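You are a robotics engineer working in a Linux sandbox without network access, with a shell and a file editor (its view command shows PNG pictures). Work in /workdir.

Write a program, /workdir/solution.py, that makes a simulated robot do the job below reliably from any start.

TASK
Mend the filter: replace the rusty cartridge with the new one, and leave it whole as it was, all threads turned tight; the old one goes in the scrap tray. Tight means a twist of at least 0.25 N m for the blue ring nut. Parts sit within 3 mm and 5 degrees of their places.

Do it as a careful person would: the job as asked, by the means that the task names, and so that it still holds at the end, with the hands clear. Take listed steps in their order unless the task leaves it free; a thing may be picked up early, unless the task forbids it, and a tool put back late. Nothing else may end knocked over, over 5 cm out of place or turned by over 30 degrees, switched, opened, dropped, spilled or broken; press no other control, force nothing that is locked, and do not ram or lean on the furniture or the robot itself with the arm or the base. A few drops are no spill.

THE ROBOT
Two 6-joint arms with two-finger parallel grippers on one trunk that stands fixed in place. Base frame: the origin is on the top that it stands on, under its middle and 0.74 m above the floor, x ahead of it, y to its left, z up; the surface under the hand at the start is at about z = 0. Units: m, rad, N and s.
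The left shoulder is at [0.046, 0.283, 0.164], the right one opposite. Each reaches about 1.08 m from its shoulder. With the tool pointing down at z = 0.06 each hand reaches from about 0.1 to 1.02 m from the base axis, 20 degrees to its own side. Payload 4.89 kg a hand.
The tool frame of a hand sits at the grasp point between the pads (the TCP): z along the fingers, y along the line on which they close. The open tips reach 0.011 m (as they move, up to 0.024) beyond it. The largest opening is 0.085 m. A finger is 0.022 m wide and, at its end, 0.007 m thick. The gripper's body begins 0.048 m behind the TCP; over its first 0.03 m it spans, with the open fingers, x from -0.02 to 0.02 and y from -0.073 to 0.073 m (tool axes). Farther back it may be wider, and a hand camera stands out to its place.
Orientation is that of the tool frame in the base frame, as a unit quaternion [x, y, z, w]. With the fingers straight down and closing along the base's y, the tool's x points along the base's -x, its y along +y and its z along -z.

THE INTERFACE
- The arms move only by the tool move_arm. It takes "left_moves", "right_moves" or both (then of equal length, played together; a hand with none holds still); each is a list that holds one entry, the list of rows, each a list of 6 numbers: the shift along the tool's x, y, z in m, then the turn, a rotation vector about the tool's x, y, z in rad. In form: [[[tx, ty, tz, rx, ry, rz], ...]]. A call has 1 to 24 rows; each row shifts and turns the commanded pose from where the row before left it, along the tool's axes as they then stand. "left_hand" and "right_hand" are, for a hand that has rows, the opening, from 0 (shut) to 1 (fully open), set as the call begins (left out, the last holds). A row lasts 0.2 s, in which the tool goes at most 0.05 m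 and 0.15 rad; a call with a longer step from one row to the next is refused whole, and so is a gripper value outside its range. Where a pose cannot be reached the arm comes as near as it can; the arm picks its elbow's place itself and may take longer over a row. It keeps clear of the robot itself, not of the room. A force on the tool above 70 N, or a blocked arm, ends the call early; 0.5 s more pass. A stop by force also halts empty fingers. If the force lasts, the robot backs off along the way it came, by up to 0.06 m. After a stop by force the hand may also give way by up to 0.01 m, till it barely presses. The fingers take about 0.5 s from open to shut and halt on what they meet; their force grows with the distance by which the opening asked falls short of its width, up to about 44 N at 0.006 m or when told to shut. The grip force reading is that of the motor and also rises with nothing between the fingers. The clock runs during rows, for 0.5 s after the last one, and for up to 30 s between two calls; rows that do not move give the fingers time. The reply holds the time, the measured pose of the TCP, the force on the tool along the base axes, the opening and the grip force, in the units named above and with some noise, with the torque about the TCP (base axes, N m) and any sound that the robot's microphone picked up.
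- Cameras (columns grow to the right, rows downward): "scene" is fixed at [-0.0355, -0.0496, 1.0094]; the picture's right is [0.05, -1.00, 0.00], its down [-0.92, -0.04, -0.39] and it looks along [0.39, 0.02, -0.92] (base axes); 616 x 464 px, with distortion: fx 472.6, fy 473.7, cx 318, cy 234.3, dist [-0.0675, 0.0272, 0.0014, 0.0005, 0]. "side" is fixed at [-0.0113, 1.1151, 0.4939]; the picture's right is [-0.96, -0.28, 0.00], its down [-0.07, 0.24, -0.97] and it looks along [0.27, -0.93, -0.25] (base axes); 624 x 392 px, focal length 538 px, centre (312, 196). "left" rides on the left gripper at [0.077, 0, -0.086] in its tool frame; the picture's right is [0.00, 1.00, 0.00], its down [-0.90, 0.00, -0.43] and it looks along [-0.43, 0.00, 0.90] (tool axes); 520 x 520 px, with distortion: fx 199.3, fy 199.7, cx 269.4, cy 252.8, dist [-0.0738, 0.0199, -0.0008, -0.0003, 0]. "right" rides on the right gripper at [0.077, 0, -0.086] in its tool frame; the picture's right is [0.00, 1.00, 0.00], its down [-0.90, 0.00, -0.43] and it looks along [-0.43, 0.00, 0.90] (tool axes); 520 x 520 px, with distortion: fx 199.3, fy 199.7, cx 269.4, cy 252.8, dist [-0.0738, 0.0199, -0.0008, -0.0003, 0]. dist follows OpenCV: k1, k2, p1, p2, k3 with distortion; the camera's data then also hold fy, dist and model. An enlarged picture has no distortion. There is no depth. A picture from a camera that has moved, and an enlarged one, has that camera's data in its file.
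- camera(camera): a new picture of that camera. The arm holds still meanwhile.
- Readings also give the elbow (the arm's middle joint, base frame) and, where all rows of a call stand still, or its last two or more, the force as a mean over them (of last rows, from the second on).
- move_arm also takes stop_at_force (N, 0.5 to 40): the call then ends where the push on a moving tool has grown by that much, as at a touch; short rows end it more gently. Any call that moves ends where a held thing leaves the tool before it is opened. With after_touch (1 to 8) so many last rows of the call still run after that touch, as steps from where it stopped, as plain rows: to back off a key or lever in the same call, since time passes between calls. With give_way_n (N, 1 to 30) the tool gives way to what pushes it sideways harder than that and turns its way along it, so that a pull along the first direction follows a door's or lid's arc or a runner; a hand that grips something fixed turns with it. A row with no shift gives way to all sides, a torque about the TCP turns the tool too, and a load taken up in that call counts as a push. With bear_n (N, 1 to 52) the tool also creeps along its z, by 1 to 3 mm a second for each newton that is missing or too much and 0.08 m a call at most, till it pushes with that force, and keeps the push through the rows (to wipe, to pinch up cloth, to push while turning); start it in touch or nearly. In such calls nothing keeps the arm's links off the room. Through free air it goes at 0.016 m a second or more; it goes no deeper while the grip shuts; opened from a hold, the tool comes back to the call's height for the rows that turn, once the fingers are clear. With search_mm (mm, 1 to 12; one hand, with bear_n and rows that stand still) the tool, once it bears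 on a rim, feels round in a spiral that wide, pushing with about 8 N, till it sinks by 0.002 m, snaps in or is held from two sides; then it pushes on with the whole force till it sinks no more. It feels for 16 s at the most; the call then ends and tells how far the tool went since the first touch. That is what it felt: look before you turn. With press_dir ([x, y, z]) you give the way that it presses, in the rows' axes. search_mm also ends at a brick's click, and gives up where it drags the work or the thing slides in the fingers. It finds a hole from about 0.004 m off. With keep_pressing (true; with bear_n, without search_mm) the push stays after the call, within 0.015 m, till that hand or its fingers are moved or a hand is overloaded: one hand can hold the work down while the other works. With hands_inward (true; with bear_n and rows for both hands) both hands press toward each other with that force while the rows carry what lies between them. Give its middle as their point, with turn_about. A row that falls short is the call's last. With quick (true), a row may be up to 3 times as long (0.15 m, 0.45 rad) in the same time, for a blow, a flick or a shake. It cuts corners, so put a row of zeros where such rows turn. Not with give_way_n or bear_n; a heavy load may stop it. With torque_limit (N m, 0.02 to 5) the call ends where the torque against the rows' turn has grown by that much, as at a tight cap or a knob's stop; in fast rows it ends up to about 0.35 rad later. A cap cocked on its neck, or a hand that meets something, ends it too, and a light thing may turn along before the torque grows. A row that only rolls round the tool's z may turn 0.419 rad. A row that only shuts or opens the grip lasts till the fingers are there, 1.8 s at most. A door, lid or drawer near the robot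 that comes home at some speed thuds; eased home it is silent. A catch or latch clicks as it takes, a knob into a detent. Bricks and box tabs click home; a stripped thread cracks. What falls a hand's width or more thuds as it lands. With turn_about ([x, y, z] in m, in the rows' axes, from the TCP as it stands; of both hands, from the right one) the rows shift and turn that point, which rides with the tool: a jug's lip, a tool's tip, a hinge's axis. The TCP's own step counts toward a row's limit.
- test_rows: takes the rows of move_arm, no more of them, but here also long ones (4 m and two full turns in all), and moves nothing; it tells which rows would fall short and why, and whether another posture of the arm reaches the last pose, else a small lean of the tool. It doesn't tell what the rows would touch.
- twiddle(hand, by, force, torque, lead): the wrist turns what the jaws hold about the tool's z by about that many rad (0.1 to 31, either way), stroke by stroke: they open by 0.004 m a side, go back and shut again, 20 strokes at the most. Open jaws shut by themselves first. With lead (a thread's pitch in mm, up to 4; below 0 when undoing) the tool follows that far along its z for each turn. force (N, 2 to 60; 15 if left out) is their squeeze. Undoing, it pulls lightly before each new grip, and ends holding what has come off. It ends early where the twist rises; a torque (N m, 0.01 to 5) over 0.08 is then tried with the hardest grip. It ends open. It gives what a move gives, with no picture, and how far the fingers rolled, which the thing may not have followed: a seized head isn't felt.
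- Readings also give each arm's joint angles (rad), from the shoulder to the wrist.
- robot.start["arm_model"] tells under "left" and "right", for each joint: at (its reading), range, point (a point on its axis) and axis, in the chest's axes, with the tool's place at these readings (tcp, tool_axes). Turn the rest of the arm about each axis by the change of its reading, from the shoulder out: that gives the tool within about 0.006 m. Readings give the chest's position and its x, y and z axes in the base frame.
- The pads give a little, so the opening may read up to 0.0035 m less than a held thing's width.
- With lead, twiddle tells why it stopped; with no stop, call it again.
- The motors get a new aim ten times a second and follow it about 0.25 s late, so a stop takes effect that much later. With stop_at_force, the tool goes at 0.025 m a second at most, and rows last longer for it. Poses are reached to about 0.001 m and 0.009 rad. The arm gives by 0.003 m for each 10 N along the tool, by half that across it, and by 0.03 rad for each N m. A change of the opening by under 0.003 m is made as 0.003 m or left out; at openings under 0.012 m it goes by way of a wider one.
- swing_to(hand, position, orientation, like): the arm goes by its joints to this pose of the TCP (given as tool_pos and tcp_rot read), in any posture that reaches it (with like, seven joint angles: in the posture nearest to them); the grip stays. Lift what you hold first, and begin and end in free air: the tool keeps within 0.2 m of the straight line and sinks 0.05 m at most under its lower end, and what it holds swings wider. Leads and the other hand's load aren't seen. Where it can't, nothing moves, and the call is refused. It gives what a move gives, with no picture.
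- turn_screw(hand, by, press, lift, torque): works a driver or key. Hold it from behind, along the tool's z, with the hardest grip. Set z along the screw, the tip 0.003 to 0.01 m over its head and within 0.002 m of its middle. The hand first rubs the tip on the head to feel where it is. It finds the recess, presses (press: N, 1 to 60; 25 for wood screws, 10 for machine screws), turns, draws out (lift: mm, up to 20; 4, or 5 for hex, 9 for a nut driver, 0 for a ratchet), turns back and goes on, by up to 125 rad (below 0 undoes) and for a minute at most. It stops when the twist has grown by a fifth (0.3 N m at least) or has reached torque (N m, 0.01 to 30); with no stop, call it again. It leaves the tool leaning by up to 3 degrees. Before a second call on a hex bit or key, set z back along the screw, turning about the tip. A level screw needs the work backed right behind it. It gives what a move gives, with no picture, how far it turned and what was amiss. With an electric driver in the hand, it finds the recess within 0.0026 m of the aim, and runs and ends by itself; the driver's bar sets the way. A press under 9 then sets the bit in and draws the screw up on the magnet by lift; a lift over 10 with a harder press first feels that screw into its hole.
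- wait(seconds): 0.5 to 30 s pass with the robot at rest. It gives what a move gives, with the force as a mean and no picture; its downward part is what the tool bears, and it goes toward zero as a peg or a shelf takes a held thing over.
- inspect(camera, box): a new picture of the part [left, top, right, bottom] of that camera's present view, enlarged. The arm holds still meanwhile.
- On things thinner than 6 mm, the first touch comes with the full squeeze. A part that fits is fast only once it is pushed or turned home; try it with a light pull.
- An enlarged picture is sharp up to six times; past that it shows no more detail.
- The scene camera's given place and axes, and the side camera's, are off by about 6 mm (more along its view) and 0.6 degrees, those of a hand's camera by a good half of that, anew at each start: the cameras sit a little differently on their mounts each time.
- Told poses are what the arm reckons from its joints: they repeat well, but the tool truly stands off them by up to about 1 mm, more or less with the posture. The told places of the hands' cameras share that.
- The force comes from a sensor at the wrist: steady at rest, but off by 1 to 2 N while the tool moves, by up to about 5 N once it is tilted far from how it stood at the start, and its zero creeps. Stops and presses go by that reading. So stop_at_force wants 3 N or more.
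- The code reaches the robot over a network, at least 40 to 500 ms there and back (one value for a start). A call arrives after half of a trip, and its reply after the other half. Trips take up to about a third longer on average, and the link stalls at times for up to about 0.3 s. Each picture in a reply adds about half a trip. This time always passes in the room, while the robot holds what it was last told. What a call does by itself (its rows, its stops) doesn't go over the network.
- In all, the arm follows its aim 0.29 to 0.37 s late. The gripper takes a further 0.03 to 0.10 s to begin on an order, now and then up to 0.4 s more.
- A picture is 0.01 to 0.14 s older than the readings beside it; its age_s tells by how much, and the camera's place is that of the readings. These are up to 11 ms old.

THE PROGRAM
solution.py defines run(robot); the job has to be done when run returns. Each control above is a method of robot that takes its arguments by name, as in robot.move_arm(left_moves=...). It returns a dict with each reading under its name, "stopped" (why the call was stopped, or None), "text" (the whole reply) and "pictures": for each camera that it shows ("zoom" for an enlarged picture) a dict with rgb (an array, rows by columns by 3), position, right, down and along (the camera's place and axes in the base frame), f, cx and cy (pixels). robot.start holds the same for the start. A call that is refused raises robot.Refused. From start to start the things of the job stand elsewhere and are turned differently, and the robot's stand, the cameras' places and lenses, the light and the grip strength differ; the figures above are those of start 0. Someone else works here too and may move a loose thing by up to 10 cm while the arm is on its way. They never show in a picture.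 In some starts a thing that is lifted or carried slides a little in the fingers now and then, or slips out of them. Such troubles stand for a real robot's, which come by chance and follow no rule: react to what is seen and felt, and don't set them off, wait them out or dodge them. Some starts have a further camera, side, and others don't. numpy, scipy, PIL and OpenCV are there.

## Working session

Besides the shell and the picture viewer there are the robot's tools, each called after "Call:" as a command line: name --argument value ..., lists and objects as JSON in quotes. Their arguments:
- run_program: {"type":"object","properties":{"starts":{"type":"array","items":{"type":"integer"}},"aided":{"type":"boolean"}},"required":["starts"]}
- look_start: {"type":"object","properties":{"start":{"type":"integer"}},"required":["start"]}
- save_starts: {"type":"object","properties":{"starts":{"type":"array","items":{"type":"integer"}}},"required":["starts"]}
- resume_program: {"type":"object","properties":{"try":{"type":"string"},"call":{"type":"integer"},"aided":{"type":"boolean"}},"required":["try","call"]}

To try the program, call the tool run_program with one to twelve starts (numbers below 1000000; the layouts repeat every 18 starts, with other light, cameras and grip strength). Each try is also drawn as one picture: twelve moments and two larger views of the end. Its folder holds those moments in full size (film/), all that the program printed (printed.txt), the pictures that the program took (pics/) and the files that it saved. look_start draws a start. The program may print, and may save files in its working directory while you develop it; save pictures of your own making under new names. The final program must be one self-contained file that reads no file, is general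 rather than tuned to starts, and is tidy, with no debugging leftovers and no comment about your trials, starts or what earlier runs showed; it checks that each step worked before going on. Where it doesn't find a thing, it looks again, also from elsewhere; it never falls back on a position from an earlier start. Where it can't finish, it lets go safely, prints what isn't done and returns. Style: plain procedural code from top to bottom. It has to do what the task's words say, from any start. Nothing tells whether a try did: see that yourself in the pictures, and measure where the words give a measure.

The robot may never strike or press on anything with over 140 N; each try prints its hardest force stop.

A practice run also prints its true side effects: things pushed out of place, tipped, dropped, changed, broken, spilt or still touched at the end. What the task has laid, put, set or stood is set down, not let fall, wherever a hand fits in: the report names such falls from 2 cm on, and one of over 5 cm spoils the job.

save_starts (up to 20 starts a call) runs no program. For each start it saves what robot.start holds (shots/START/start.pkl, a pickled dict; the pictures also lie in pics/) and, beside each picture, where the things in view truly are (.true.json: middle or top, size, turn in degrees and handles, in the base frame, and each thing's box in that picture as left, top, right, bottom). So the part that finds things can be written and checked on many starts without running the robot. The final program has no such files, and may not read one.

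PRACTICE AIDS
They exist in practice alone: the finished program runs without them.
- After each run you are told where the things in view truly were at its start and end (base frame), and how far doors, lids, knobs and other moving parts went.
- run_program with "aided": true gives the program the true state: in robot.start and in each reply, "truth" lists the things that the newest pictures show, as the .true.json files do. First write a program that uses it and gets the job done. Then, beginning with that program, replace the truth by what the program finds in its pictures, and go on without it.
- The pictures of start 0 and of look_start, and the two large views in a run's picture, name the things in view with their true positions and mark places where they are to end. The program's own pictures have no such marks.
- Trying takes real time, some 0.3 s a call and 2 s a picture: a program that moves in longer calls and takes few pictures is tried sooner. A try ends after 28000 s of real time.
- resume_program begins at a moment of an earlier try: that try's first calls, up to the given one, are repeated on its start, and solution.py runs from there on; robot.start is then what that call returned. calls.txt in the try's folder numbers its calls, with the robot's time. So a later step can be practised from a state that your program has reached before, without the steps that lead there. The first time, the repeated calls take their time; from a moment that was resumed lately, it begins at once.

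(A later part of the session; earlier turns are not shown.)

```bash
cd /workdir && sed -n 420,1100p dev/main.py
```

```text
    """Go slowly to a place, and tell whether something was touched on the way."""
    here, rotation = pose(rig, hand)
    return bool(follow(rig, hand, line((here, rotation), (position, rotation), 0.004), stop_at_force=force))


def resting(rig, hand):
    """Whether the hand is at its place beside the board."""
    return np.linalg.norm(pose(rig, hand)[0] - REST[hand]) < 0.03


def make_room(rig, working=None):
    """Take the hands, but for the working one, to their places beside the board."""
    for hand in SIDE:
        if hand != working and not resting(rig, hand):
            travel(rig, hand, REST[hand], within=0.02)


# Looking

def look(rig, hand, point, radius):
    """An enlarged picture of the surroundings of a point, from the hand's camera."""
    start = rig.robot.start
    first = remounted(start['pictures'][hand], rig.mount[hand])
    position, rotation = pose(rig, hand)
    back = Rotation.from_quat(start[f'{hand}_tcp_rot']) * rotation.inv()
    point = back.apply(point - position) + start[f'{hand}_tool_pos']
    middle = project(first, point)
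    half = radius * first['f'] / ((point - first['position']) @ first['along'])
    box = np.clip(np.r_[middle - half, middle + half], 0, np.tile(first['rgb'].shape[1::-1], 2))
    reply = rig.robot.inspect(camera=hand, box=[int(edge) for edge in box])
    return remounted(reply['pictures']['zoom'], rig.mount[hand])


def picture(rig, camera):
    """A wide picture from where the camera is."""
    return remounted(rig.robot.camera(camera=camera)['pictures'][camera], rig.mount[camera])


def overview(rig, camera, position=OVERVIEW):
    """A wide picture with no other hand in the way; a hand's camera is first taken to a position."""
    make_room(rig, camera)
    if camera in SIDE:
        travel(rig, camera, position, within=0.02, opening=FULL_OPENING)
    return picture(rig, camera)


def lookouts(hand, near):
    """Cameras and positions from which to look for a thing that was last near a point."""
    return (hand, np.r_[near[0] + 0.04, near[1], 0.30]), (hand, OVERVIEW), ('scene', None)


def sight(rig, pic, name):
    """Note where on the board a wide picture shows a standing part; tells whether it does."""
    level = np.r_[rig.board.mean(axis=0), rig.place[name][2]]
    foot, score = spot(pic, name, level, 0.4, 0.002, rig.board)
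    if score > 0.45:
        rig.place[name] = foot
    return score > 0.45


def search(rig, hand, name):
    """Look over the board for a standing part, from one place after another."""
    for camera, position in lookouts(hand, rig.place[name]):
        if sight(rig, overview(rig, camera, position), name):
            return
    raise Failure(f'the {name} was not found')


def measure(rig, hand, name, near, free=2):
    """The foot of a part that stands within about 3 cm of near, or None if it is not there; and the picture."""
    part = PARTS[name]
    pic = look(rig, hand, near + part.band[1] * UP, part.radius + 0.035)
    foot, score = spot(pic, name, near, 0.03, 0.001)
    foot, share = fit_outline(pic, name, foot, free)
    return (foot if score > 0.4 and share > 0.55 else None), pic


def find(rig, hand, name):
    """Bring the hand over a standing part, and give the part's foot as measured from there."""
    for _ in range(ATTEMPTS):
        near = rig.place[name]
        travel(rig, hand, near + (PARTS[name].height + 0.05) * UP)
        foot, _ = measure(rig, hand, name, near)
        if foot is None:
            search(rig, hand, name)
            continue
        rig.place[name] = foot
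        if apart(foot, near) < 0.008:
            return foot
    raise Failure(f'the {name} could not be measured')


def seat(rig, name):
    """Where a part's foot belongs on the filter."""
    return np.r_[rig.axis[:2], PARTS[name].seat]


def find_filter(rig, hand, top):
    """Measure the filter's axis by the part that is seen on top of it."""
    rig.place[top] = seat(rig, top)
    rig.axis = find(rig, hand, top)


def survey(rig):
    """Find the board and the things on it, with one camera after another."""
    for camera in ('scene', 'right', 'left'):
        pic = overview(rig, camera)
        rig.board = find_board(pic)
        rig.place = {'nut': PARTS['nut'].seat * UP, 'new cartridge': MAT_Z * UP, 'tray': MAT_Z * UP}
        if rig.board is not None and all(sight(rig, pic, name) for name in list(rig.place)):
            rig.axis = rig.place.pop('nut')
            return
    raise Failure('the filter, the new cartridge and the tray were not all found')


def calibrate(rig, hand):
    """Correct the hand camera's mount by looking at the plug from several sides."""
    make_room(rig, hand)
    rig.mount[hand] = np.zeros(6)
    find_filter(rig, hand, 'plug')
    foot, views = seat(rig, 'plug'), []
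    for yaw, lead, height in ((0, CAMERA_REACH, 0.20), (-90, 0, 0.185), (0, 0, 0.185), (90, 0, 0.185), (0, 0, 0.24)):
        rotation = facing(np.radians(yaw))
        travel(rig, hand, np.r_[foot[:2], height] - rotation.apply([lead, 0, 0]), rotation, over=0.0)
        stay(rig, hand, 1)
        seen, pic = measure(rig, hand, 'plug', foot, free=3)
        if seen is None:
            raise Failure('the plug was not seen')
        views.append((pic, seen))
        foot = np.r_[views[0][1][:2], foot[2]]
    rig.mount[hand], rig.axis, misfit = camera_mount(views, 'plug', foot)
    if misfit > 4:
        raise Failure(f'the views of the {hand} camera do not agree')


# Handling parts

def free_spot(rig, name, wish):
    """The place on the board nearest to a wish, given from the filter's axis, where the hand has room."""
    ticks = np.arange(-0.15, 0.151, 0.005)
    shifts = np.stack(np.meshgrid(ticks, ticks), -1).reshape(-1, 2)
    spots = rig.axis[:2] + wish + shifts
    lack = np.maximum(0.06 - board_margin(rig.board, spots), 0) + np.maximum(0.14 - np.hypot(*(wish + shifts).T), 0)
    for other, foot in rig.place.items():
        if other != name:
            lack += np.maximum(PARTS[other].radius + 0.085 - np.linalg.norm(spots - foot[:2], axis=1), 0)
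    return np.r_[spots[np.argmin(np.linalg.norm(shifts, axis=1) + 20 * lack)], MAT_Z]


def grip(rig, hand, name, across):
    """Shut the fingers on a part that is so wide, firmly but short of the hardest grip."""
    stay(rig, hand, 4, across - 0.006)
    if abs(width(rig, hand) - across) > 0.003:
        raise Failure(f'the {name} was not gripped')
    rig.held, rig.held_width = name, across


def release(rig, hand):
    """Open the fingers and draw the hand back."""
    rig.held = None
    position, rotation = pose(rig, hand)
    stay(rig, hand, 3, rig.held_width + 0.02)
    go(rig, hand, position - rotation.apply([0, 0, 0.06]), rotation, step=0.02)


def lift(rig, hand):
    """Lift the gripped part a little; tells whether it came, and lets go of it if not."""
    position = pose(rig, hand)[0]
    stuck = feel(rig, hand, position + 0.015 * UP, 6)
    if stuck:
        feel(rig, hand, position)
        release(rig, hand)
    return not stuck


def pick_up(rig, hand, name):
    """Grip a standing part from above and lift it a little; tells whether it came off."""
    part = PARTS[name]
    foot = find(rig, hand, name)
    go(rig, hand, foot + (part.height + 0.035) * UP, within=0.001, opening=part.width + 0.025)
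    if feel(rig, hand, foot + part.grip * UP, 6):
        raise Failure(f'the fingers met something beside the {name}')
    if np.linalg.norm(pose(rig, hand)[0] - foot - part.grip * UP) > 0.001:
        go(rig, hand, foot + part.grip * UP, within=0.001)
    grip(rig, hand, name, part.width)
    position, rotation = pose(rig, hand)
    rig.grasp = DOWN.apply(rotation.inv().apply(position - foot) * (1, 0, 1))
    return lift(rig, hand)


def carry(rig, hand, foot, clearance):
    """Carry the held part to that height over a place, clear of whatever stands near the way."""
    way = np.linspace(pose(rig, hand)[0][:2], foot[:2], 30)
    tops = [place[2] + PARTS[name].height + 0.025 for name, place in rig.place.items()
            if name != rig.held and np.linalg.norm(way - place[:2], axis=1).min() < PARTS[name].radius + 0.06]
    height = max(tops + [foot[2] + clearance]) + rig.grasp[2]
    travel(rig, hand, foot + clearance * UP + rig.grasp, over=height, step=0.025, within=0.0008)


def short_of(rig, hand, foot):
    """How far the held part's foot is above a place."""
    return (pose(rig, hand)[0] - rig.grasp - foot)[2]


def lower(rig, hand, foot):
    """Lower the held part toward a place until it touches."""
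    if not feel(rig, hand, pose(rig, hand)[0] - (short_of(rig, hand, foot) + 0.008) * UP):
        raise Failure(f'there is nothing under the {rig.held}')


def set_down(rig, hand, foot, clearance):
    """Stand the held part at a place and see that it stands there."""
    name = rig.held
    carry(rig, hand, foot, clearance)
    lower(rig, hand, foot)
    if short_of(rig, hand, foot) > 0.02:
        raise Failure(f'something is in the way of the {name}')
    rig.place[name] = foot
    release(rig, hand)
    find(rig, hand, name)


def insert(rig, hand, below):
    """Put the held part into its place on the filter, on top of the part below, and see that it sits there."""
    name = rig.held
    foot = seat(rig, name)
    carry(rig, hand, foot, PARTS[below].seat + PARTS[below].height - foot[2] + 0.025)
    for _ in range(3):
        lower(rig, hand, foot)
        if short_of(rig, hand, foot) > 0.002:
            stay(rig, hand, 4, bear_n=8, search_mm=4)
        if short_of(rig, hand, foot) <= 0.002:
            break
    else:
        raise Failure(f'the {name} does not go into its place')
    rig.place[name] = foot
    release(rig, hand)
    if apart(find(rig, hand, name), foot) > 0.0035:
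        raise Failure(f'the {name} does not sit in its place')


def put_down(rig, hand, foot, rotation):
    """Lay the held part down at a place by touch, however it is held."""
    rig.place[rig.held] = foot
    travel(rig, hand, foot + 0.12 * UP, rotation, over=HIGH_Z, step=0.025)
    feel(rig, hand, foot + 0.01 * UP)
    release(rig, hand)


def in_tray(rig, point):
    """Whether a cartridge's middle at that point is down in the tray."""
    return apart(point, rig.place['tray']) < 0.05 and point[2] < 0.056


# Parts that have fallen

def locate(rig, hand, name):
    """The foot and the axis of a part that stands or lies anywhere on the board."""
    core, level = SHAPES[name].core, np.r_[rig.board.mean(axis=0), MAT_Z + 0.015]
    for camera, position in lookouts(hand, pose(rig, hand)[0]):
        seen = patch(overview(rig, camera, position), rig.board, name, core, level, 0.4, 0.002)
        if len(seen) > 50:
            break
    else:
        raise Failure(f'the {name} was not found')
    near, views = seen.mean(axis=0), []
    for shift in ((0.0, -0.07), (-0.06, 0.0), (0.0, 0.07)):
        travel(rig, hand, np.r_[near[:2] + shift + (CAMERA_REACH, 0), HIGH_Z], over=HIGH_Z)
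        pic = look(rig, hand, near, 0.12)
        seen = patch(pic, rig.board, name, core, near, 0.12, 0.001)
        if len(seen):
            views.append((pic, seen))
    if len(views) < 2:
        raise Failure(f'the {name} could not be measured')
    foot, axis = fit_patches(views, name, near)
    if name == 'plug':
        return foot, axis
    middle = foot + PARTS[name].band[1] / 2 * axis
    if abs(axis[2]) > UPRIGHT:
        return middle - PARTS[name].band[1] / 2 * UP, UP
    if name == 'dome':
        return lying_dome(rig, pic, middle, axis)
    axis = axis * np.copysign(1, (middle - rig.axis)[:2] @ axis[:2])
    return middle - PARTS[name].height / 2 * axis, axis


def lying_dome(rig, pic, middle, axis):
    """The foot and the axis of the dome that lies in the nut, which has that middle and axis.

    The dome's top rests on the mat. It is the end that stands out farther, or that the nut leans toward.
    """
    level = np.r_[axis[:2], 0] / np.linalg.norm(axis[:2])
    seen = patch(pic, rig.board, 'clear plastic', 0.008, middle, 0.11, 0.001)
    reach = np.append((seen - middle) @ level, 0)
    if np.ptp(reach) < 0.07:
        raise Failure('the dome is not in the ring nut')
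    if reach.max() + reach.min() < 0.06 * axis[2]:
        level, reach = -level, -reach
    top = np.r_[middle[:2], MAT_Z + 0.021] + reach.max() * level
    axis = np.cos(0.15) * level - np.sin(0.15) * UP
    return top - PARTS['dome'].height * axis, axis


def stand_up(rig, hand, name, foot, axis):
    """Take a part as it lies, turn it toward upright by up to a right angle, and put it where there is room.

    The rusty cartridge goes into the tray as it is.
    """
    shape = SHAPES[name]
    heading = axis if abs(axis[2]) < UPRIGHT else foot - rig.axis
    yaw = within_roll(rig, hand, np.arctan2(-heading[1], -heading[0]), 2.75)
    turn = 0.0 if name == 'rusty cartridge' or axis[2] > UPRIGHT else np.arccos(max(axis[2], 0))
    tilt = min(np.radians(70) - turn, 0.0)
    rotation = facing(yaw, tilt)
    position = foot + shape.pinch * axis - rotation.apply([0, 0, 0.015])
    position[2] = max(position[2], MAT_Z + 0.027)
    travel(rig, hand, np.r_[position[:2], HIGH_Z], facing(yaw / 2), over=HIGH_Z, opening=shape.width + 0.018)
    go(rig, hand, np.r_[position[:2], HIGH_Z], rotation)
    go(rig, hand, np.r_[position[:2], max(position[2] + 0.06, 0.14)], rotation, within=0.001)
    if feel(rig, hand, position):
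        go(rig, hand, pose(rig, hand)[0] + 0.002 * UP, rotation)
    grip(rig, hand, name, shape.width)
    if not lift(rig, hand):
        raise Failure(f'the {name} is stuck')
    go(rig, hand, np.r_[position[:2], HIGH_Z], rotation, step=0.025)
    unwind(rig, hand)
    if name == 'rusty cartridge':
        put_down(rig, hand, rig.place['tray'], DOWN)
    else:
        put_down(rig, hand, free_spot(rig, name, RIGHTING[hand]), facing(1.4 * SIDE[hand], tilt + turn))


def recover(rig, hand, name):
    """Find a part again, and see to it that it stands where it can be picked up, or is in the tray."""
    for _ in range(ATTEMPTS):
        foot, axis = locate(rig, hand, name)
        middle = foot + PARTS[name].height / 2 * axis
        level = foot[2] + SHAPES[name].pinch * (axis[2] - 1)
        if name == 'rusty cartridge' and in_tray(rig, middle):
            rig.place[name] = np.r_[middle[:2], TRAY_FLOOR_Z]
            return
        if abs(axis[2]) > UPRIGHT and apart(middle, rig.axis) < 0.006 and level < PARTS[name].seat + 0.005:
            rig.place[name] = seat(rig, name)
            return
        if axis[2] > UPRIGHT and apart(middle, rig.axis) > 0.125 and level < MAT_Z + 0.008:
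            rig.place[name] = np.r_[middle[:2], MAT_Z]
            return
        stand_up(rig, hand, name, foot, axis)
    raise Failure(f'the {name} could not be stood up')


# The ring nut

def nut_rise(turns):
    """How high the nut is over its seat when it is undone by so many turns."""
    return PITCH * np.clip(turns, 0, THREAD_TURNS)


def nut_pose(rig, yaw):
    """The hand's pose for gripping the nut, tilted so that its body clears the dome."""
    rotation = facing(yaw, NUT_TILT)
    height = PARTS['nut'].grip + nut_rise(rig.undone)
    return seat(rig, 'nut') + height * UP - rotation.apply([0, 0, NUT_PINCH]), rotation


def swing(rig, yaw, rise=0.0, step=0.14, **options):
    """Swing the right hand about the filter's axis to a yaw; gives why it stopped early, or None."""
    position, rotation = pose(rig, 'right')
    angle = yaw - yaw_of(rig, 'right')
    count = int(abs(angle) / step) + 1
    poses = []
    for share in np.arange(1, count + 1) / count:
        turn = Rotation.from_rotvec(angle * share * UP)
        poses.append((rig.axis + turn.apply(position - rig.axis) + rise * share * UP, turn * rotation))
    return follow(rig, 'right', poses + poses[-1:], **options)


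def reach_nut(rig, yaw):
    """Bring the open fingers down on both sides of the nut."""
    find_filter(rig, 'right', 'plug')
    position, rotation = nut_pose(rig, yaw)
    go(rig, 'right', np.r_[position[:2], TRAVEL_Z], rotation, within=0.003, opening=0.075)
    go(rig, 'right', position + 0.02 * UP, rotation, step=0.025, within=0.002)
    if feel(rig, 'right', position, 6):
        raise Failure('the fingers met something beside the ring nut')


def grip_nut(rig, yaw):
    """Swing the open fingers round to a yaw and shut them on the nut."""
    if abs(yaw - yaw_of(rig, 'right')) > 0.1:
        swing(rig, yaw)
    go(rig, 'right', *nut_pose(rig, yaw), within=0.001, step=0.02)
    stay(rig, 'right', 3, 0.0)
    if abs(width(rig, 'right') - PARTS['nut'].width) > 0.004:
        raise Failure('the ring nut was not gripped')


def turn_nut(rig, yaw, **options):
    """Turn the gripped nut along its thread to a yaw of the hand; gives why it stopped early, or None."""
    before = yaw_of(rig, 'right')
    turns = (yaw - before) / (2 * np.pi)
    press = 0.0012 * min(turns, 0)
    stopped = swing(rig, yaw, nut_rise(rig.undone + turns) - nut_rise(rig.undone) + press, **options)
    rig.undone += (yaw_of(rig, 'right') - before) / (2 * np.pi)
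    return stopped


def open_at_nut(rig):
    """Open the fingers just clear of the nut."""
    stay(rig, 'right', 2, 0.075)


def leave_nut(rig):
    """Lift the open hand over the filter."""
    travel(rig, 'right', np.r_[rig.axis[:2], TRAVEL_Z + 0.01])


def twist(rig):
    """The torque that the right hand feels about the vertical, with the sensor's offset in it."""
    rig.last = rig.robot.wait(seconds=0.5)
    return rig.last['right_wrist_torque'][2]


def undo_nut(rig, turns):
    """Turn the nut back until it is undone by so many turns."""
    reach_nut(rig, STROKE[0])
    while rig.undone < turns:
        grip_nut(rig, STROKE[0])
        stopped = turn_nut(rig, STROKE[1])
        open_at_nut(rig)
        if stopped:
            raise Failure(f'the ring nut does not turn: {stopped}')
    leave_nut(rig)
    rig.undone = THREAD_TURNS


def holds_twist(rig):
    """Turn the nut on in small steps, and tell whether it takes the wanted twist."""
    swing(rig, STROKE[1])
    slack = twist(rig)
    grip_nut(rig, STROKE[1])
    for _ in range(12):
        turn_nut(rig, yaw_of(rig, 'right') - 0.03)
        taken = twist(rig)
        if taken - slack > TWIST:
            break
    open_at_nut(rig)
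    return taken - twist(rig) > 0.8 * TWIST


def do_up_nut(rig):
    """Screw the nut on until it is tight. Each stroke goes in thirds, since the sensor's offset wanders over it."""
    reach_nut(rig, STROKE[1])
    for _ in range(16):
        grip_nut(rig, STROKE[1])
        for yaw in np.linspace(STROKE[1], STROKE[0], 4)[1:]:
            stopped = turn_nut(rig, yaw, step=0.06, torque_limit=0.4)
            if stopped:
                break
        open_at_nut(rig)
        if stopped and holds_twist(rig):
            leave_nut(rig)
            return
    raise Failure('the ring nut does not get tight')


# The job

def prepare(rig):
    """Find the things and calibrate the hands' cameras."""
    survey(rig)
    for hand in SIDE:
        calibrate(rig, hand)
    for name in ('rusty cartridge', 'plug', 'dome'):
        rig.place[name] = seat(rig, name)


def unscrew(rig):
    """Undo the nut off its thread."""
    undo_nut(rig, THREAD_TURNS + 0.1)


def take_off(rig, hand, name):
    """Lift a part off the filter and stand it on the mat."""
    pic = overview(rig, hand, np.r_[rig.axis[:2] + (0.04, 0), HIGH_Z])
    for other in ('tray', 'new cartridge'):
        sight(rig, pic, other)
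    if not pick_up(rig, hand, name):
        if name == 'dome':
            undo_nut(rig, THREAD_TURNS + 0.8)
        raise Failure(f'the {name} does not come off')
    set_down(rig, hand, free_spot(rig, name, PARKING[name]), 0.025)


def scrap(rig, hand, name):
    """Stand a cartridge in the tray, and see that it is there."""
    if not in_tray(rig, rig.place[name]):
        search(rig, hand, 'tray')
        if not pick_up(rig, hand, name):
            raise Failure(f'the {name} does not come off')
        carry(rig, hand, rig.place['tray'], 0.075)
        sight(rig, picture(rig, hand), 'tray')
        set_down(rig, hand, np.r_[rig.place['tray'][:2], TRAY_FLOOR_Z], 0.05)
    search(rig, hand, 'tray')
    if not in_tray(rig, rig.place[name]):
        raise Failure(f'the {name} is not in the tray')


def fit_part(rig, hand, name):
    """Put a part into its place on the filter."""
    below = {'new cartridge': 'spigot', 'plug': 'new cartridge', 'dome': 'plug'}[name]
    make_room(rig, hand)
    if apart(rig.place[name], rig.axis) > 0.03:
        find_filter(rig, hand, below)
    if not pick_up(rig, hand, name):
        raise Failure(f'the {name} cannot be lifted')
    insert(rig, hand, below)


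def screw_tight(rig, hand, name):
    """Do up the nut on a part and see that it has gone all the way down; if it jams, take the part off again."""
    if apart(rig.place[name], rig.axis) > 0.03:
        fit_part(rig, hand, name)
    do_up_nut(rig)
    if rig.undone > 1.2:
        unscrew(rig)
        take_off(rig, hand, name)
        raise Failure('the ring nut jammed on its thread')
    find_filter(rig, hand, 'plug')
    foot, _ = measure(rig, hand, 'nut', seat(rig, 'nut'))
    if foot is None or apart(foot, rig.axis) > 0.003:
        raise Failure('the ring nut does not sit in its place')


def let_go(rig):
    """Put down whatever is held, and lift the hands clear."""
    for hand in SIDE:
        if resting(rig, hand):
            continue
        if rig.held:
            put_down(rig, hand, free_spot(rig, rig.held, PARKING[rig.held]), pose(rig, hand)[1])
        stay(rig, hand, 2, width(rig, hand) + 0.015)
        position, rotation = pose(rig, hand)
        go(rig, hand, np.r_[position[:2], max(position[2], HIGH_Z)], rotation, step=0.025)


def stand_back(rig):
    """Take both hands, empty, away from the work."""
    let_go(rig)
    make_room(rig)


def attempt(rig, step, *hand_and_part):
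    """Do a step; after a failure, let go, find its part again and start over. Tells whether it got done."""
    for number in range(ATTEMPTS):
        try:
            if number > 0:
                let_go(rig)
                if hand_and_part:
                    recover(rig, *hand_and_part)
            step(rig, *hand_and_part)
            return True
        except (Failure, rig.robot.Refused) as error:
            print(f'Trouble: {error}')
    return False


STEPS = (
    ('find the parts', prepare),
    ('undo the ring nut', unscrew),
    ('take off the dome', take_off, 'right', 'dome'),
    ('take off the plug', take_off, 'right', 'plug'),
    ('put the rusty cartridge in the tray', scrap, 'right', 'rusty cartridge'),
    ('fit the new cartridge', fit_part, 'left', 'new cartridge'),
    ('fit the plug', fit_part, 'right', 'plug'),
    ('fit the dome', fit_part, 'right', 'dome'),
    ('screw the ring nut tight', screw_tight, 'right', 'dome'),
)


def run(robot):
    """Do the steps in their order, and stop at the first that cannot be done."""
    rig = SimpleNamespace(robot=robot, last=robot.start, mount={camera: np.zeros(6) for camera in ('scene', *SIDE)},
                          board=None, axis=None, place={}, undone=0.0, held=None, held_width=None, grasp=None)
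    for number, (_, *step) in enumerate(STEPS):
        if not attempt(rig, *step):
            print('Not done: ' + '; '.join(text for text, *_ in STEPS[number:]))
            break
    attempt(rig, stand_back)
```

```bash
cd /workdir && cat dev/build.sh dev/harness.py dev/force.py dev/rec.sh dev/brief.sh dev/masks.py dev/load.py dev/show.py; ls runs | tail -20
```

```text
#!/bin/bash
cd /workdir && cat dev/main.py dev/harness.py "$@" > solution.py && python -c "import solution" && echo built


# ---- dev harness (not part of the final program)
import pickle as _pickle, traceback as _tb
_depth = [0]
_rig = [None]
_shots = []
def _log(*a):
    with open('log.txt', 'a') as f:
        f.write('  ' * _depth[0] + ' '.join(str(x) for x in a) + '\n')
def _f(a, n=4):
    if isinstance(a, Rotation):
        return 'R' + _f(np.degrees((a * DOWN.inv()).as_euler('xyz')), 1)
    if isinstance(a, np.ndarray) and a.ndim > 1:
        return ''
    if isinstance(a, np.ndarray):
        return '[' + ' '.join(f'{x:.{n}f}' for x in a.ravel()) + ']'
    if isinstance(a, (float, np.floating)):
        return f'{a:.{n}f}'
    if isinstance(a, (tuple, list)):
        return '(' + ', '.join(_f(x, n) for x in a) + ')' if len(a) < 5 else '(..)'
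    if isinstance(a, (dict, SimpleNamespace)):
        return ''
    return getattr(a, '__name__', str(a))
def _things(r):
    t = r.get('truth')
    if t is None:
        return []
    return [x for x in (t['things'] if isinstance(t, dict) else t) if 'centre' in x and 'leaflet' not in x['name']]
def _wrap(name):
    fn = globals().get(name)
    if fn is None:
        return
    def inner(*a, **k):
        head = name + ' ' + ' '.join(s for s in map(_f, a) if s)
        if name in _BIG:
            _log('>', head)
            _depth[0] += 1
        try:
            out = fn(*a, **k)
        except Exception as e:
            _log('!!', name, repr(e))
            raise
        finally:
            if name in _BIG:
                _depth[0] -= 1
        if name not in _BIG or out is not None:
            _log('=', head, '->', _f(out))
        return out
    inner.__name__ = name
    globals()[name] = inner
_BIG = '''survey calibrate search find pick_up release set_down insert undo_nut do_up_nut holds_twist let_go prepare unscrew take_off scrap fit_part screw_tight recover locate stand_up put_down'''.split()
for _n in _BIG + 'spot fit_outline camera_mount twist free_spot fit_patches short_of'.split():
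    _wrap(_n)
class _Robot:
    def __init__(self, robot):
        self._r = robot
        self._n = 0
        self.start = robot.start
        self.Refused = robot.Refused
    def __getattr__(self, name):
        fn = getattr(self._r, name)
        def call(**k):
            r = fn(**k)
            self._n += 1
            if name == 'move_arm':
                h = 'left' if 'left_moves' in k else 'right'
                rows = np.array(k[h + '_moves'][0])
                opt = {a: round(b, 3) if isinstance(b, float) else b for a, b in k.items() if 'moves' not in a}
                extra = [l[:150] for l in r['text'].split('\n') if not l.startswith(('left_', 'right_', 'chest', 'time', 'right joints', 'left joints', 'truth', 'head pan'))]
                _log(f'#{self._n}', f"t{r['time']:.0f}", h[0], len(rows), _f(np.array(r[h + '_tool_pos'])), _f(Rotation.from_quat(r[h + '_tcp_rot'])), 'F', _f(np.array(r[h + '_force']), 1),
                     'Tz', r[h + '_wrist_torque'][2], 'w', r[h + '_gripper_width'], 'gf', r[h + '_grasp_force'], opt or '', extra or '')
                if r['stopped'] and _things(r):
                    _log('   truth', '; '.join(f"{x['name'].split()[0]} {x['centre']} {x.get('tilt')}" for x in _things(r)))
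            elif name in ('camera', 'inspect'):
                _log(f'#{self._n}', name, k, '; '.join(f"{x['name'].split()[0]} {x['centre']} {x.get('tilt')}" for x in _things(r)))
                h = k['camera']
                rig = _rig[0]
                _shots.append(dict(n=self._n, kind=name, camera=h, pic=list(r['pictures'].values())[0], truth=_things(r),
                                   mount=rig.mount.get(h, np.zeros(6)).copy(), held=rig.held, grasp=rig.grasp, axis=rig.axis, board=rig.board, place=dict(rig.place),
                                   pose=pose(rig, h) if h in REST else None))
            return r
        return call
_Namespace = SimpleNamespace
class SimpleNamespace(_Namespace):
    def __init__(self, **k):
        super().__init__(**k)
        _rig[0] = self
STEPS = tuple((s[0], globals()[s[1].__name__], *s[2:]) for s in STEPS)
_run = run
def run(robot):
    try:
        _run(_Robot(robot))
    except Exception:
        _log(_tb.format_exc())
        print(_tb.format_exc().strip().split('\n')[-1])
    for s in _shots:
        s['pic'] = dict(s['pic'], rgb=cv2.imencode('.png', s['pic']['rgb'])[1])
    _pickle.dump(_shots, open('shots.pkl', 'wb'))


# ---- dev: let parts go during some carries, to practise the recovery
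_carry = carry
_done = set()
_rng = []
_P = {'dome': 0.4, 'plug': 0.5, 'rusty cartridge': 0.7, 'new cartridge': 0.8}
def carry(rig, hand, foot, clearance):
    if not _rng:
        _rng.append(np.random.default_rng(int(1e4 * rig.robot.start['left_tool_pos'][0])))
    rng = _rng[0]
    back = apart(foot, rig.axis) < 0.02
    key = (rig.held, back)
    if key not in _done:
        _done.add(key)
        if rng.random() < _P[rig.held]:
            here = pose(rig, hand)[0]
            z = {'dome': 0.224, 'plug': 0.18, 'rusty cartridge': 0.144, 'new cartridge': 0.154}[rig.held]
            way = (foot - here) * (1, 1, 0)
            length = np.linalg.norm(way)
            far = rng.uniform(0.0, 0.11)
            at = here + way / length * (length - far if back else far)
            at[2] = z
            travel(rig, hand, at, over=z, step=0.025)
            _log('FORCED DROP', rig.held, back, round(far, 3))
            follow(rig, hand, [(at + way / length * 0.012 * k, DOWN) for k in (1, 2, 2)], rig.held_width + 0.008)
            stay(rig, hand, 3, rig.held_width - 0.006)
    _carry(rig, hand, foot, clearance)
#!/bin/bash
# rec.sh RUN : the recovery parts of a log, in short
for d in /workdir/runs/$1*; do echo "== $d"; grep -E 'FORCED|= fit_patches|= locate|!! (stand_up|locate|put_down|insert|set_down|pick_up|find|search)|> put_down' $d/log.txt | sed 's/^ *//' | cut -c1-${2:-170}; done
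#!/bin/bash
# brief.sh run [from-pattern]
sed -n "/${2:-survey}/,\$p" /workdir/runs/$1*/log.txt | grep -v '^ *#[0-9]* t[0-9]* [lr] [0-9]* [^{]*$' | sed 's/inspect {.*/inspect/; s/camera {.*/camera/; s/0\.0000 0\.0000 1\.0000/up/; s/0\.0300 0\.0010 //; s/^ *//' | grep -v 'truth' | cut -c1-${3:-170}
# masks.py name run:n,n ... : plan views with the tint mask and the chosen patch
import sys; sys.path.insert(0,'/workdir/dev')
import load,glob,cv2,numpy as np,draw,main as M
np.set_printoptions(precision=2,suppress=True,linewidth=200)
TN={'dome':'blue ring nut','plug':'red end plug'}
ims=[]
for a in sys.argv[1:]:
    name,r,ns=a.split(':'); name={'r':'rusty cartridge','n':'new cartridge','p':'plug','d':'dome'}[name]
    sh=load.shots(glob.glob('/workdir/runs/'+r+'*')[0])
    for n in map(int,ns.split(',')):
        s=sh[n]; pic=s['pic']; t=s['T'].get(TN.get(name,name))
        wide=s['kind']=='camera'
        near=np.r_[s['board'].mean(0),.027] if wide else pic['position']+pic['along']*(0.027-pic['position'][2])/pic['along'][2] if t is None else np.r_[t['centre'][:2],.027]
        half,step=(0.4,0.002) if wide else (0.12,0.001)
        rgb,pts=M.plan_view(pic,near,half,step); tt=M.tint(rgb); lo,hi=M.TINTS[name]
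        m=((tt>lo)&(tt<hi)).all(2)&(M.board_margin(s['board'],pts)>0); p=M.largest_patch(m,M.SHAPES[name].core,step)
        o=rgb[...,::-1].copy(); o[m]=o[m]*.5+np.array([127,0,127]); 
        cv2.drawContours(o,cv2.findContours(p.astype(np.uint8),cv2.RETR_EXTERNAL,cv2.CHAIN_APPROX_NONE)[0],-1,(0,255,255),1)
        o=cv2.resize(o,(330,330)); cv2.putText(o,f'{r[-2:]}#{n}',(3,14),0,.5,(0,255,255),1); ims.append(o)
        tr=M.apart; d=np.linalg.norm(pts[...,:2]-s['place']['tray'][:2],axis=2)<0.03
        print(r[-2:],n,'mat',np.median(rgb[M.colour_mask(rgb,'green')],axis=0),'tray',np.median(tt[d],axis=0) if d.any() else '', 'part',np.median(tt[np.linalg.norm(pts[...,:2]-t['centre'][:2],axis=2)<0.008],axis=0) if t else '')
draw.grid(ims,4,'/workdir/m1.png')
import pickle,glob,cv2,numpy as np,os
import main as M
def shots(d):
    sh=pickle.load(open(d+'/shots.pkl','rb'))
    for s in sh:
        s['raw']=dict(s['pic'],rgb=cv2.imdecode(s['pic']['rgb'],1))
        s['pic']=M.remounted(s['raw'],s['mount'])
        s['T']={x['name']:x for x in s['truth']}
    return {s['n']:s for s in sh}
# show.py out cols size run:n,n,... ...
import sys; sys.path.insert(0,'/workdir/dev')
import load,draw,cv2,glob
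ims=[]
for a in sys.argv[4:]:
    r,ns=a.split(':'); d=glob.glob('/workdir/runs/'+r+'*')[0]; sh=load.shots(d)
    for n in (sh if ns=='all' else map(int,ns.split(','))):
        im=sh[n]['raw']['rgb'][...,::-1]; s=int(sys.argv[3])/max(im.shape[:2])
        im=cv2.resize(im,None,fx=s,fy=s,interpolation=cv2.INTER_AREA if s<1 else cv2.INTER_CUBIC)
        cv2.putText(im,f"{d.split('/')[-1]} #{n}",(3,14),0,0.45,(0,255,255),1); ims.append(im)
draw.grid(ims,int(sys.argv[2]),sys.argv[1])
019_start111
019_start112
019_start113
019_start114
019_start115
019_start116
019_start117
019_start118
020_start30
020_start31
020_start32
020_start33
020_start34
020_start35
021_start36
021_start37
021_start38
021_start39
021_start40
021_start41
```

```bash
cd /workdir && dev/build.sh
```

```text
built
```

Call:
run_program --starts '[200,201,202,203,204,205,206,207]'

```text
start 200: the program ran to its end; ended at 658 s after 325 calls; force stops 0; side effects: none; picture: runs/022_start200/film.png
truly, at the start (base frame, m): new cartridge middle [0.246, 0.184, 0.045], turned -30.0 degrees; red end plug middle [0.3, -0.045, 0.124], turned -90.0 degrees; clear filter dome middle [0.3, -0.045, 0.1], turned -90.0 degrees; blue ring nut middle [0.3, -0.045, 0.058], turned -90.0 degrees; rusty cartridge middle [0.3, -0.045, 0.086], turned -90.0 degrees; scrap tray top [0.305, -0.27, 0.016], turned -90.0 degrees; water filter leaflet middle [0.622, -0.045, 0.133], turned -90.0 degrees; scrap tray middle [0.305, -0.27, 0.027], turned -90.0 degrees; water filter work board middle [0.35, -0.045, 0.011], turned -90.0 degrees; brass filter head middle [0.3, -0.045, 0.042], turned -90.0 degrees
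truly, at the end (base frame, m): new cartridge middle [0.299, -0.045, 0.086], turned -50.0 degrees; red end plug middle [0.299, -0.046, 0.124], turned -90.0 degrees; clear filter dome middle [0.3, -0.046, 0.1], turned -93.0 degrees; blue ring nut middle [0.3, -0.045, 0.058], turned 49.0 degrees; rusty cartridge middle [0.313, -0.271, 0.049], turned -89.0 degrees; scrap tray top [0.305, -0.27, 0.016], turned -90.0 degrees; scrap tray middle [0.305, -0.27, 0.027], turned -90.0 degrees; boot dryer key middle [0.636, 0.69, 0.19], slid to -0.0 (shut 0.0, open 0.004)
truly, parts that move: boot dryer key slides from 0 (shut) to 4 (open) mm: -0 at the start, -0 to -0 on the way, -0 at the end

start 201: the program ran to its end; ended at 710 s after 323 calls; force stops 0; side effects: none; picture: runs/022_start201/film.png
truly, at the start (base frame, m): new cartridge middle [0.183, 0.2, 0.045], turned -50.0 degrees; red end plug middle [0.25, 0.055, 0.124], turned -90.0 degrees; clear filter dome middle [0.25, 0.055, 0.1], turned -90.0 degrees; blue ring nut middle [0.25, 0.055, 0.058], turned -90.0 degrees; rusty cartridge middle [0.25, 0.055, 0.086], turned -90.0 degrees; scrap tray top [0.255, -0.17, 0.016], turned -90.0 degrees; water filter leaflet middle [0.571, -0.027, 0.133], turned -90.0 degrees; scrap tray middle [0.255, -0.17, 0.027], turned -90.0 degrees; water filter work board middle [0.3, 0.055, 0.011], turned -90.0 degrees; brass filter head middle [0.25, 0.055, 0.042], turned -90.0 degrees
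truly, at the end (base frame, m): new cartridge middle [0.25, 0.056, 0.086], turned -51.0 degrees; red end plug middle [0.25, 0.056, 0.124], turned -92.0 degrees; clear filter dome middle [0.25, 0.055, 0.1], turned -89.0 degrees; blue ring nut middle [0.25, 0.056, 0.058], turned 48.0 degrees; rusty cartridge middle [0.265, -0.171, 0.049], turned -89.0 degrees; scrap tray top [0.255, -0.17, 0.016], turned -90.0 degrees; scrap tray middle [0.255, -0.17, 0.027], turned -90.0 degrees

start 202: the program ran to its end; ended at 650 s after 320 calls; force stops 0; side effects: none; picture: runs/022_start202/film.png
truly, at the start (base frame, m): new cartridge middle [0.205, 0.228, 0.045], turned 136.0 degrees; red end plug middle [0.3, 0.055, 0.124], turned -90.0 degrees; clear filter dome middle [0.3, 0.055, 0.1], turned -90.0 degrees; blue ring nut middle [0.3, 0.055, 0.058], turned -90.0 degrees; rusty cartridge middle [0.3, 0.055, 0.086], turned -90.0 degrees; scrap tray top [0.305, -0.17, 0.016], turned -90.0 degrees; water filter leaflet middle [0.626, 0.056, 0.133], turned -91.0 degrees; scrap tray middle [0.305, -0.17, 0.027], turned -90.0 degrees
truly, at the end (base frame, m): new cartridge middle [0.3, 0.054, 0.086], turned 134.0 degrees; red end plug middle [0.299, 0.054, 0.124], turned -91.0 degrees; clear filter dome middle [0.3, 0.055, 0.1], turned -93.0 degrees; blue ring nut middle [0.3, 0.055, 0.058], turned 58.0 degrees; rusty cartridge middle [0.312, -0.171, 0.049], turned -90.0 degrees; scrap tray top [0.305, -0.17, 0.016], turned -90.0 degrees; scrap tray middle [0.305, -0.17, 0.027], turned -90.0 degrees

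start 203: the program ran to its end; ended at 643 s after 321 calls; force stops 0; side effects: none; picture: runs/022_start203/film.png
truly, at the start (base frame, m): new cartridge middle [0.21, 0.172, 0.045], turned 16.0 degrees; red end plug middle [0.25, -0.045, 0.124], turned -90.0 degrees; clear filter dome middle [0.25, -0.045, 0.1], turned -90.0 degrees; blue ring nut middle [0.25, -0.045, 0.058], turned -90.0 degrees; rusty cartridge middle [0.25, -0.045, 0.086], turned -90.0 degrees; scrap tray top [0.255, -0.27, 0.016], turned -90.0 degrees; water filter leaflet middle [0.572, -0.045, 0.133], turned -90.0 degrees; scrap tray middle [0.255, -0.27, 0.027], turned -90.0 degrees
truly, at the end (base frame, m): new cartridge middle [0.25, -0.046, 0.086], turned 13.0 degrees; red end plug middle [0.251, -0.046, 0.124], turned -91.0 degrees; clear filter dome middle [0.251, -0.045, 0.099], turned -91.0 degrees; blue ring nut middle [0.25, -0.045, 0.058], turned 43.0 degrees; rusty cartridge middle [0.265, -0.27, 0.049], turned -89.0 degrees; scrap tray top [0.255, -0.27, 0.016], turned -90.0 degrees; scrap tray middle [0.255, -0.27, 0.027], turned -90.0 degrees

start 204: the program ran to its end; ended at 652 s after 321 calls; force stops 0; side effects: none; picture: runs/022_start204/film.png
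truly, at the start (base frame, m): new cartridge middle [0.269, 0.159, 0.045], turned -136.0 degrees; red end plug middle [0.3, 0.005, 0.124], turned -90.0 degrees; clear filter dome middle [0.3, 0.005, 0.1], turned -90.0 degrees; blue ring nut middle [0.3, 0.005, 0.058], turned -90.0 degrees; rusty cartridge middle [0.3, 0.005, 0.086], turned -90.0 degrees; scrap tray top [0.305, -0.22, 0.016], turned -90.0 degrees; water filter leaflet middle [0.622, 0.005, 0.133], turned -90.0 degrees; scrap tray middle [0.305, -0.22, 0.027], turned -90.0 degrees; water filter work board middle [0.35, 0.005, 0.011], turned -90.0 degrees; brass filter head middle [0.3, 0.005, 0.042], turned -90.0 degrees
truly, at the end (base frame, m): new cartridge middle [0.3, 0.005, 0.086], turned -137.0 degrees; red end plug middle [0.3, 0.005, 0.124], turned -91.0 degrees; clear filter dome middle [0.301, 0.005, 0.1], turned -91.0 degrees; blue ring nut middle [0.3, 0.005, 0.058], turned 40.0 degrees; rusty cartridge middle [0.313, -0.221, 0.049], turned -88.0 degrees; scrap tray top [0.305, -0.22, 0.016], turned -90.0 degrees; scrap tray middle [0.305, -0.22, 0.027], turned -90.0 degrees

start 205: the program ran to its end; ended at 699 s after 330 calls; force stops 0; side effects: none; picture: runs/022_start205/film.png
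truly, at the start (base frame, m): new cartridge middle [0.179, 0.19, 0.045], turned 122.0 degrees; red end plug middle [0.25, 0.055, 0.124], turned -90.0 degrees; clear filter dome middle [0.25, 0.055, 0.1], turned -90.0 degrees; blue ring nut middle [0.25, 0.055, 0.058], turned -90.0 degrees; rusty cartridge middle [0.25, 0.055, 0.086], turned -90.0 degrees; scrap tray top [0.255, -0.17, 0.016], turned -90.0 degrees; water filter leaflet middle [0.572, 0.055, 0.133], turned -90.0 degrees; water filter work board middle [0.3, 0.055, 0.011], turned -90.0 degrees; scrap tray middle [0.255, -0.17, 0.027], turned -90.0 degrees
truly, at the end (base frame, m): new cartridge middle [0.25, 0.054, 0.086], turned 120.0 degrees; red end plug middle [0.25, 0.054, 0.124], turned -91.0 degrees; clear filter dome middle [0.251, 0.054, 0.099], turned -91.0 degrees; blue ring nut middle [0.25, 0.055, 0.058], turned 45.0 degrees; rusty cartridge middle [0.265, -0.171, 0.049], turned -89.0 degrees; scrap tray top [0.255, -0.171, 0.016], turned -90.0 degrees; scrap tray middle [0.255, -0.171, 0.027], turned -90.0 degrees

start 206: the program ran to its end; ended at 699 s after 316 calls; force stops 0; side effects: none; picture: runs/022_start206/film.png
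truly, at the start (base frame, m): new cartridge middle [0.253, 0.215, 0.045], turned -162.0 degrees; red end plug middle [0.3, 0.005, 0.124], turned -90.0 degrees; clear filter dome middle [0.3, 0.005, 0.1], turned -90.0 degrees; blue ring nut middle [0.3, 0.005, 0.058], turned -90.0 degrees; rusty cartridge middle [0.3, 0.005, 0.086], turned -90.0 degrees; scrap tray top [0.305, -0.22, 0.016], turned -90.0 degrees; water filter leaflet middle [0.628, 0.023, 0.133], turned -90.0 degrees; scrap tray middle [0.305, -0.22, 0.027], turned -90.0 degrees; water filter work board middle [0.35, 0.005, 0.011], turned -90.0 degrees; brass filter head middle [0.3, 0.005, 0.042], turned -90.0 degrees
truly, at the end (base frame, m): new cartridge middle [0.3, 0.006, 0.086], turned -166.0 degrees; red end plug middle [0.3, 0.005, 0.124], turned -93.0 degrees; clear filter dome middle [0.3, 0.006, 0.1], turned -91.0 degrees; blue ring nut middle [0.3, 0.006, 0.058], turned 38.0 degrees; rusty cartridge middle [0.314, -0.219, 0.049], turned -90.0 degrees; scrap tray top [0.305, -0.22, 0.016], turned -90.0 degrees; scrap tray middle [0.305, -0.22, 0.027], turned -90.0 degrees

start 207: the program ran to its end; ended at 657 s after 323 calls; force stops 0; side effects: none; picture: runs/022_start207/film.png
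truly, at the start (base frame, m): new cartridge middle [0.218, 0.222, 0.045], turned 131.0 degrees; red end plug middle [0.3, 0.005, 0.124], turned -90.0 degrees; clear filter dome middle [0.3, 0.005, 0.1], turned -90.0 degrees; blue ring nut middle [0.3, 0.005, 0.058], turned -90.0 degrees; rusty cartridge middle [0.3, 0.005, 0.086], turned -90.0 degrees; scrap tray top [0.305, -0.22, 0.016], turned -90.0 degrees; water filter leaflet middle [0.631, 0.007, 0.133], turned -89.0 degrees; scrap tray middle [0.305, -0.22, 0.027], turned -90.0 degrees; water filter work board middle [0.35, 0.005, 0.011], turned -90.0 degrees; brass filter head middle [0.3, 0.005, 0.042], turned -90.0 degrees
truly, at the end (base frame, m): new cartridge middle [0.3, 0.005, 0.086], turned 131.0 degrees; red end plug middle [0.3, 0.004, 0.124], turned -90.0 degrees; clear filter dome middle [0.301, 0.005, 0.1], turned -91.0 degrees; blue ring nut middle [0.3, 0.005, 0.058], turned 41.0 degrees; rusty cartridge middle [0.314, -0.221, 0.049], turned -80.0 degrees; scrap tray top [0.305, -0.22, 0.016], turned -90.0 degrees; scrap tray middle [0.305, -0.22, 0.027], turned -90.0 degrees
```

```bash
cd /workdir && for d in runs/022*; do echo "== $d: $(cat $d/printed.txt | tr '\n' '|')"; grep -E '= (twist|holds_twist)' $d/log.txt | sed 's/^ *//; s/= //; s/  *-> */ /' | tr '\n' ';'; echo; done
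```

```text
== runs/022_start200: 
twist 0.2200;twist 0.3700;twist 0.5900;twist 0.7500;twist 0.2200;holds_twist True;
== runs/022_start201: 
twist 0.0300;twist 0.3000;twist 0.3200;twist 0.6100;twist 0.0500;holds_twist True;
== runs/022_start202: 
twist -0.0100;twist 0.3000;twist 0.5800;twist 0.0100;holds_twist True;
== runs/022_start203: 
twist 0.1800;twist 0.4000;twist 0.5400;twist 0.5300;twist 0.8900;twist 0.2600;holds_twist True;
== runs/022_start204: 
twist -0.2700;twist 0.1700;twist 0.2600;twist -0.2400;holds_twist True;
== runs/022_start205: 
twist -0.0600;twist 0.2100;twist 0.3800;twist 0.2600;twist 0.5700;twist -0.0600;holds_twist True;
== runs/022_start206: 
twist 0.0800;twist 0.2700;twist 0.6200;twist 0.1000;holds_twist True;
== runs/022_start207: 
twist 0.0500;twist 0.3200;twist 0.4500;twist 0.3300;twist 0.4200;twist 0.4600;twist 0.5700;twist 0.0900;holds_twist True;
```

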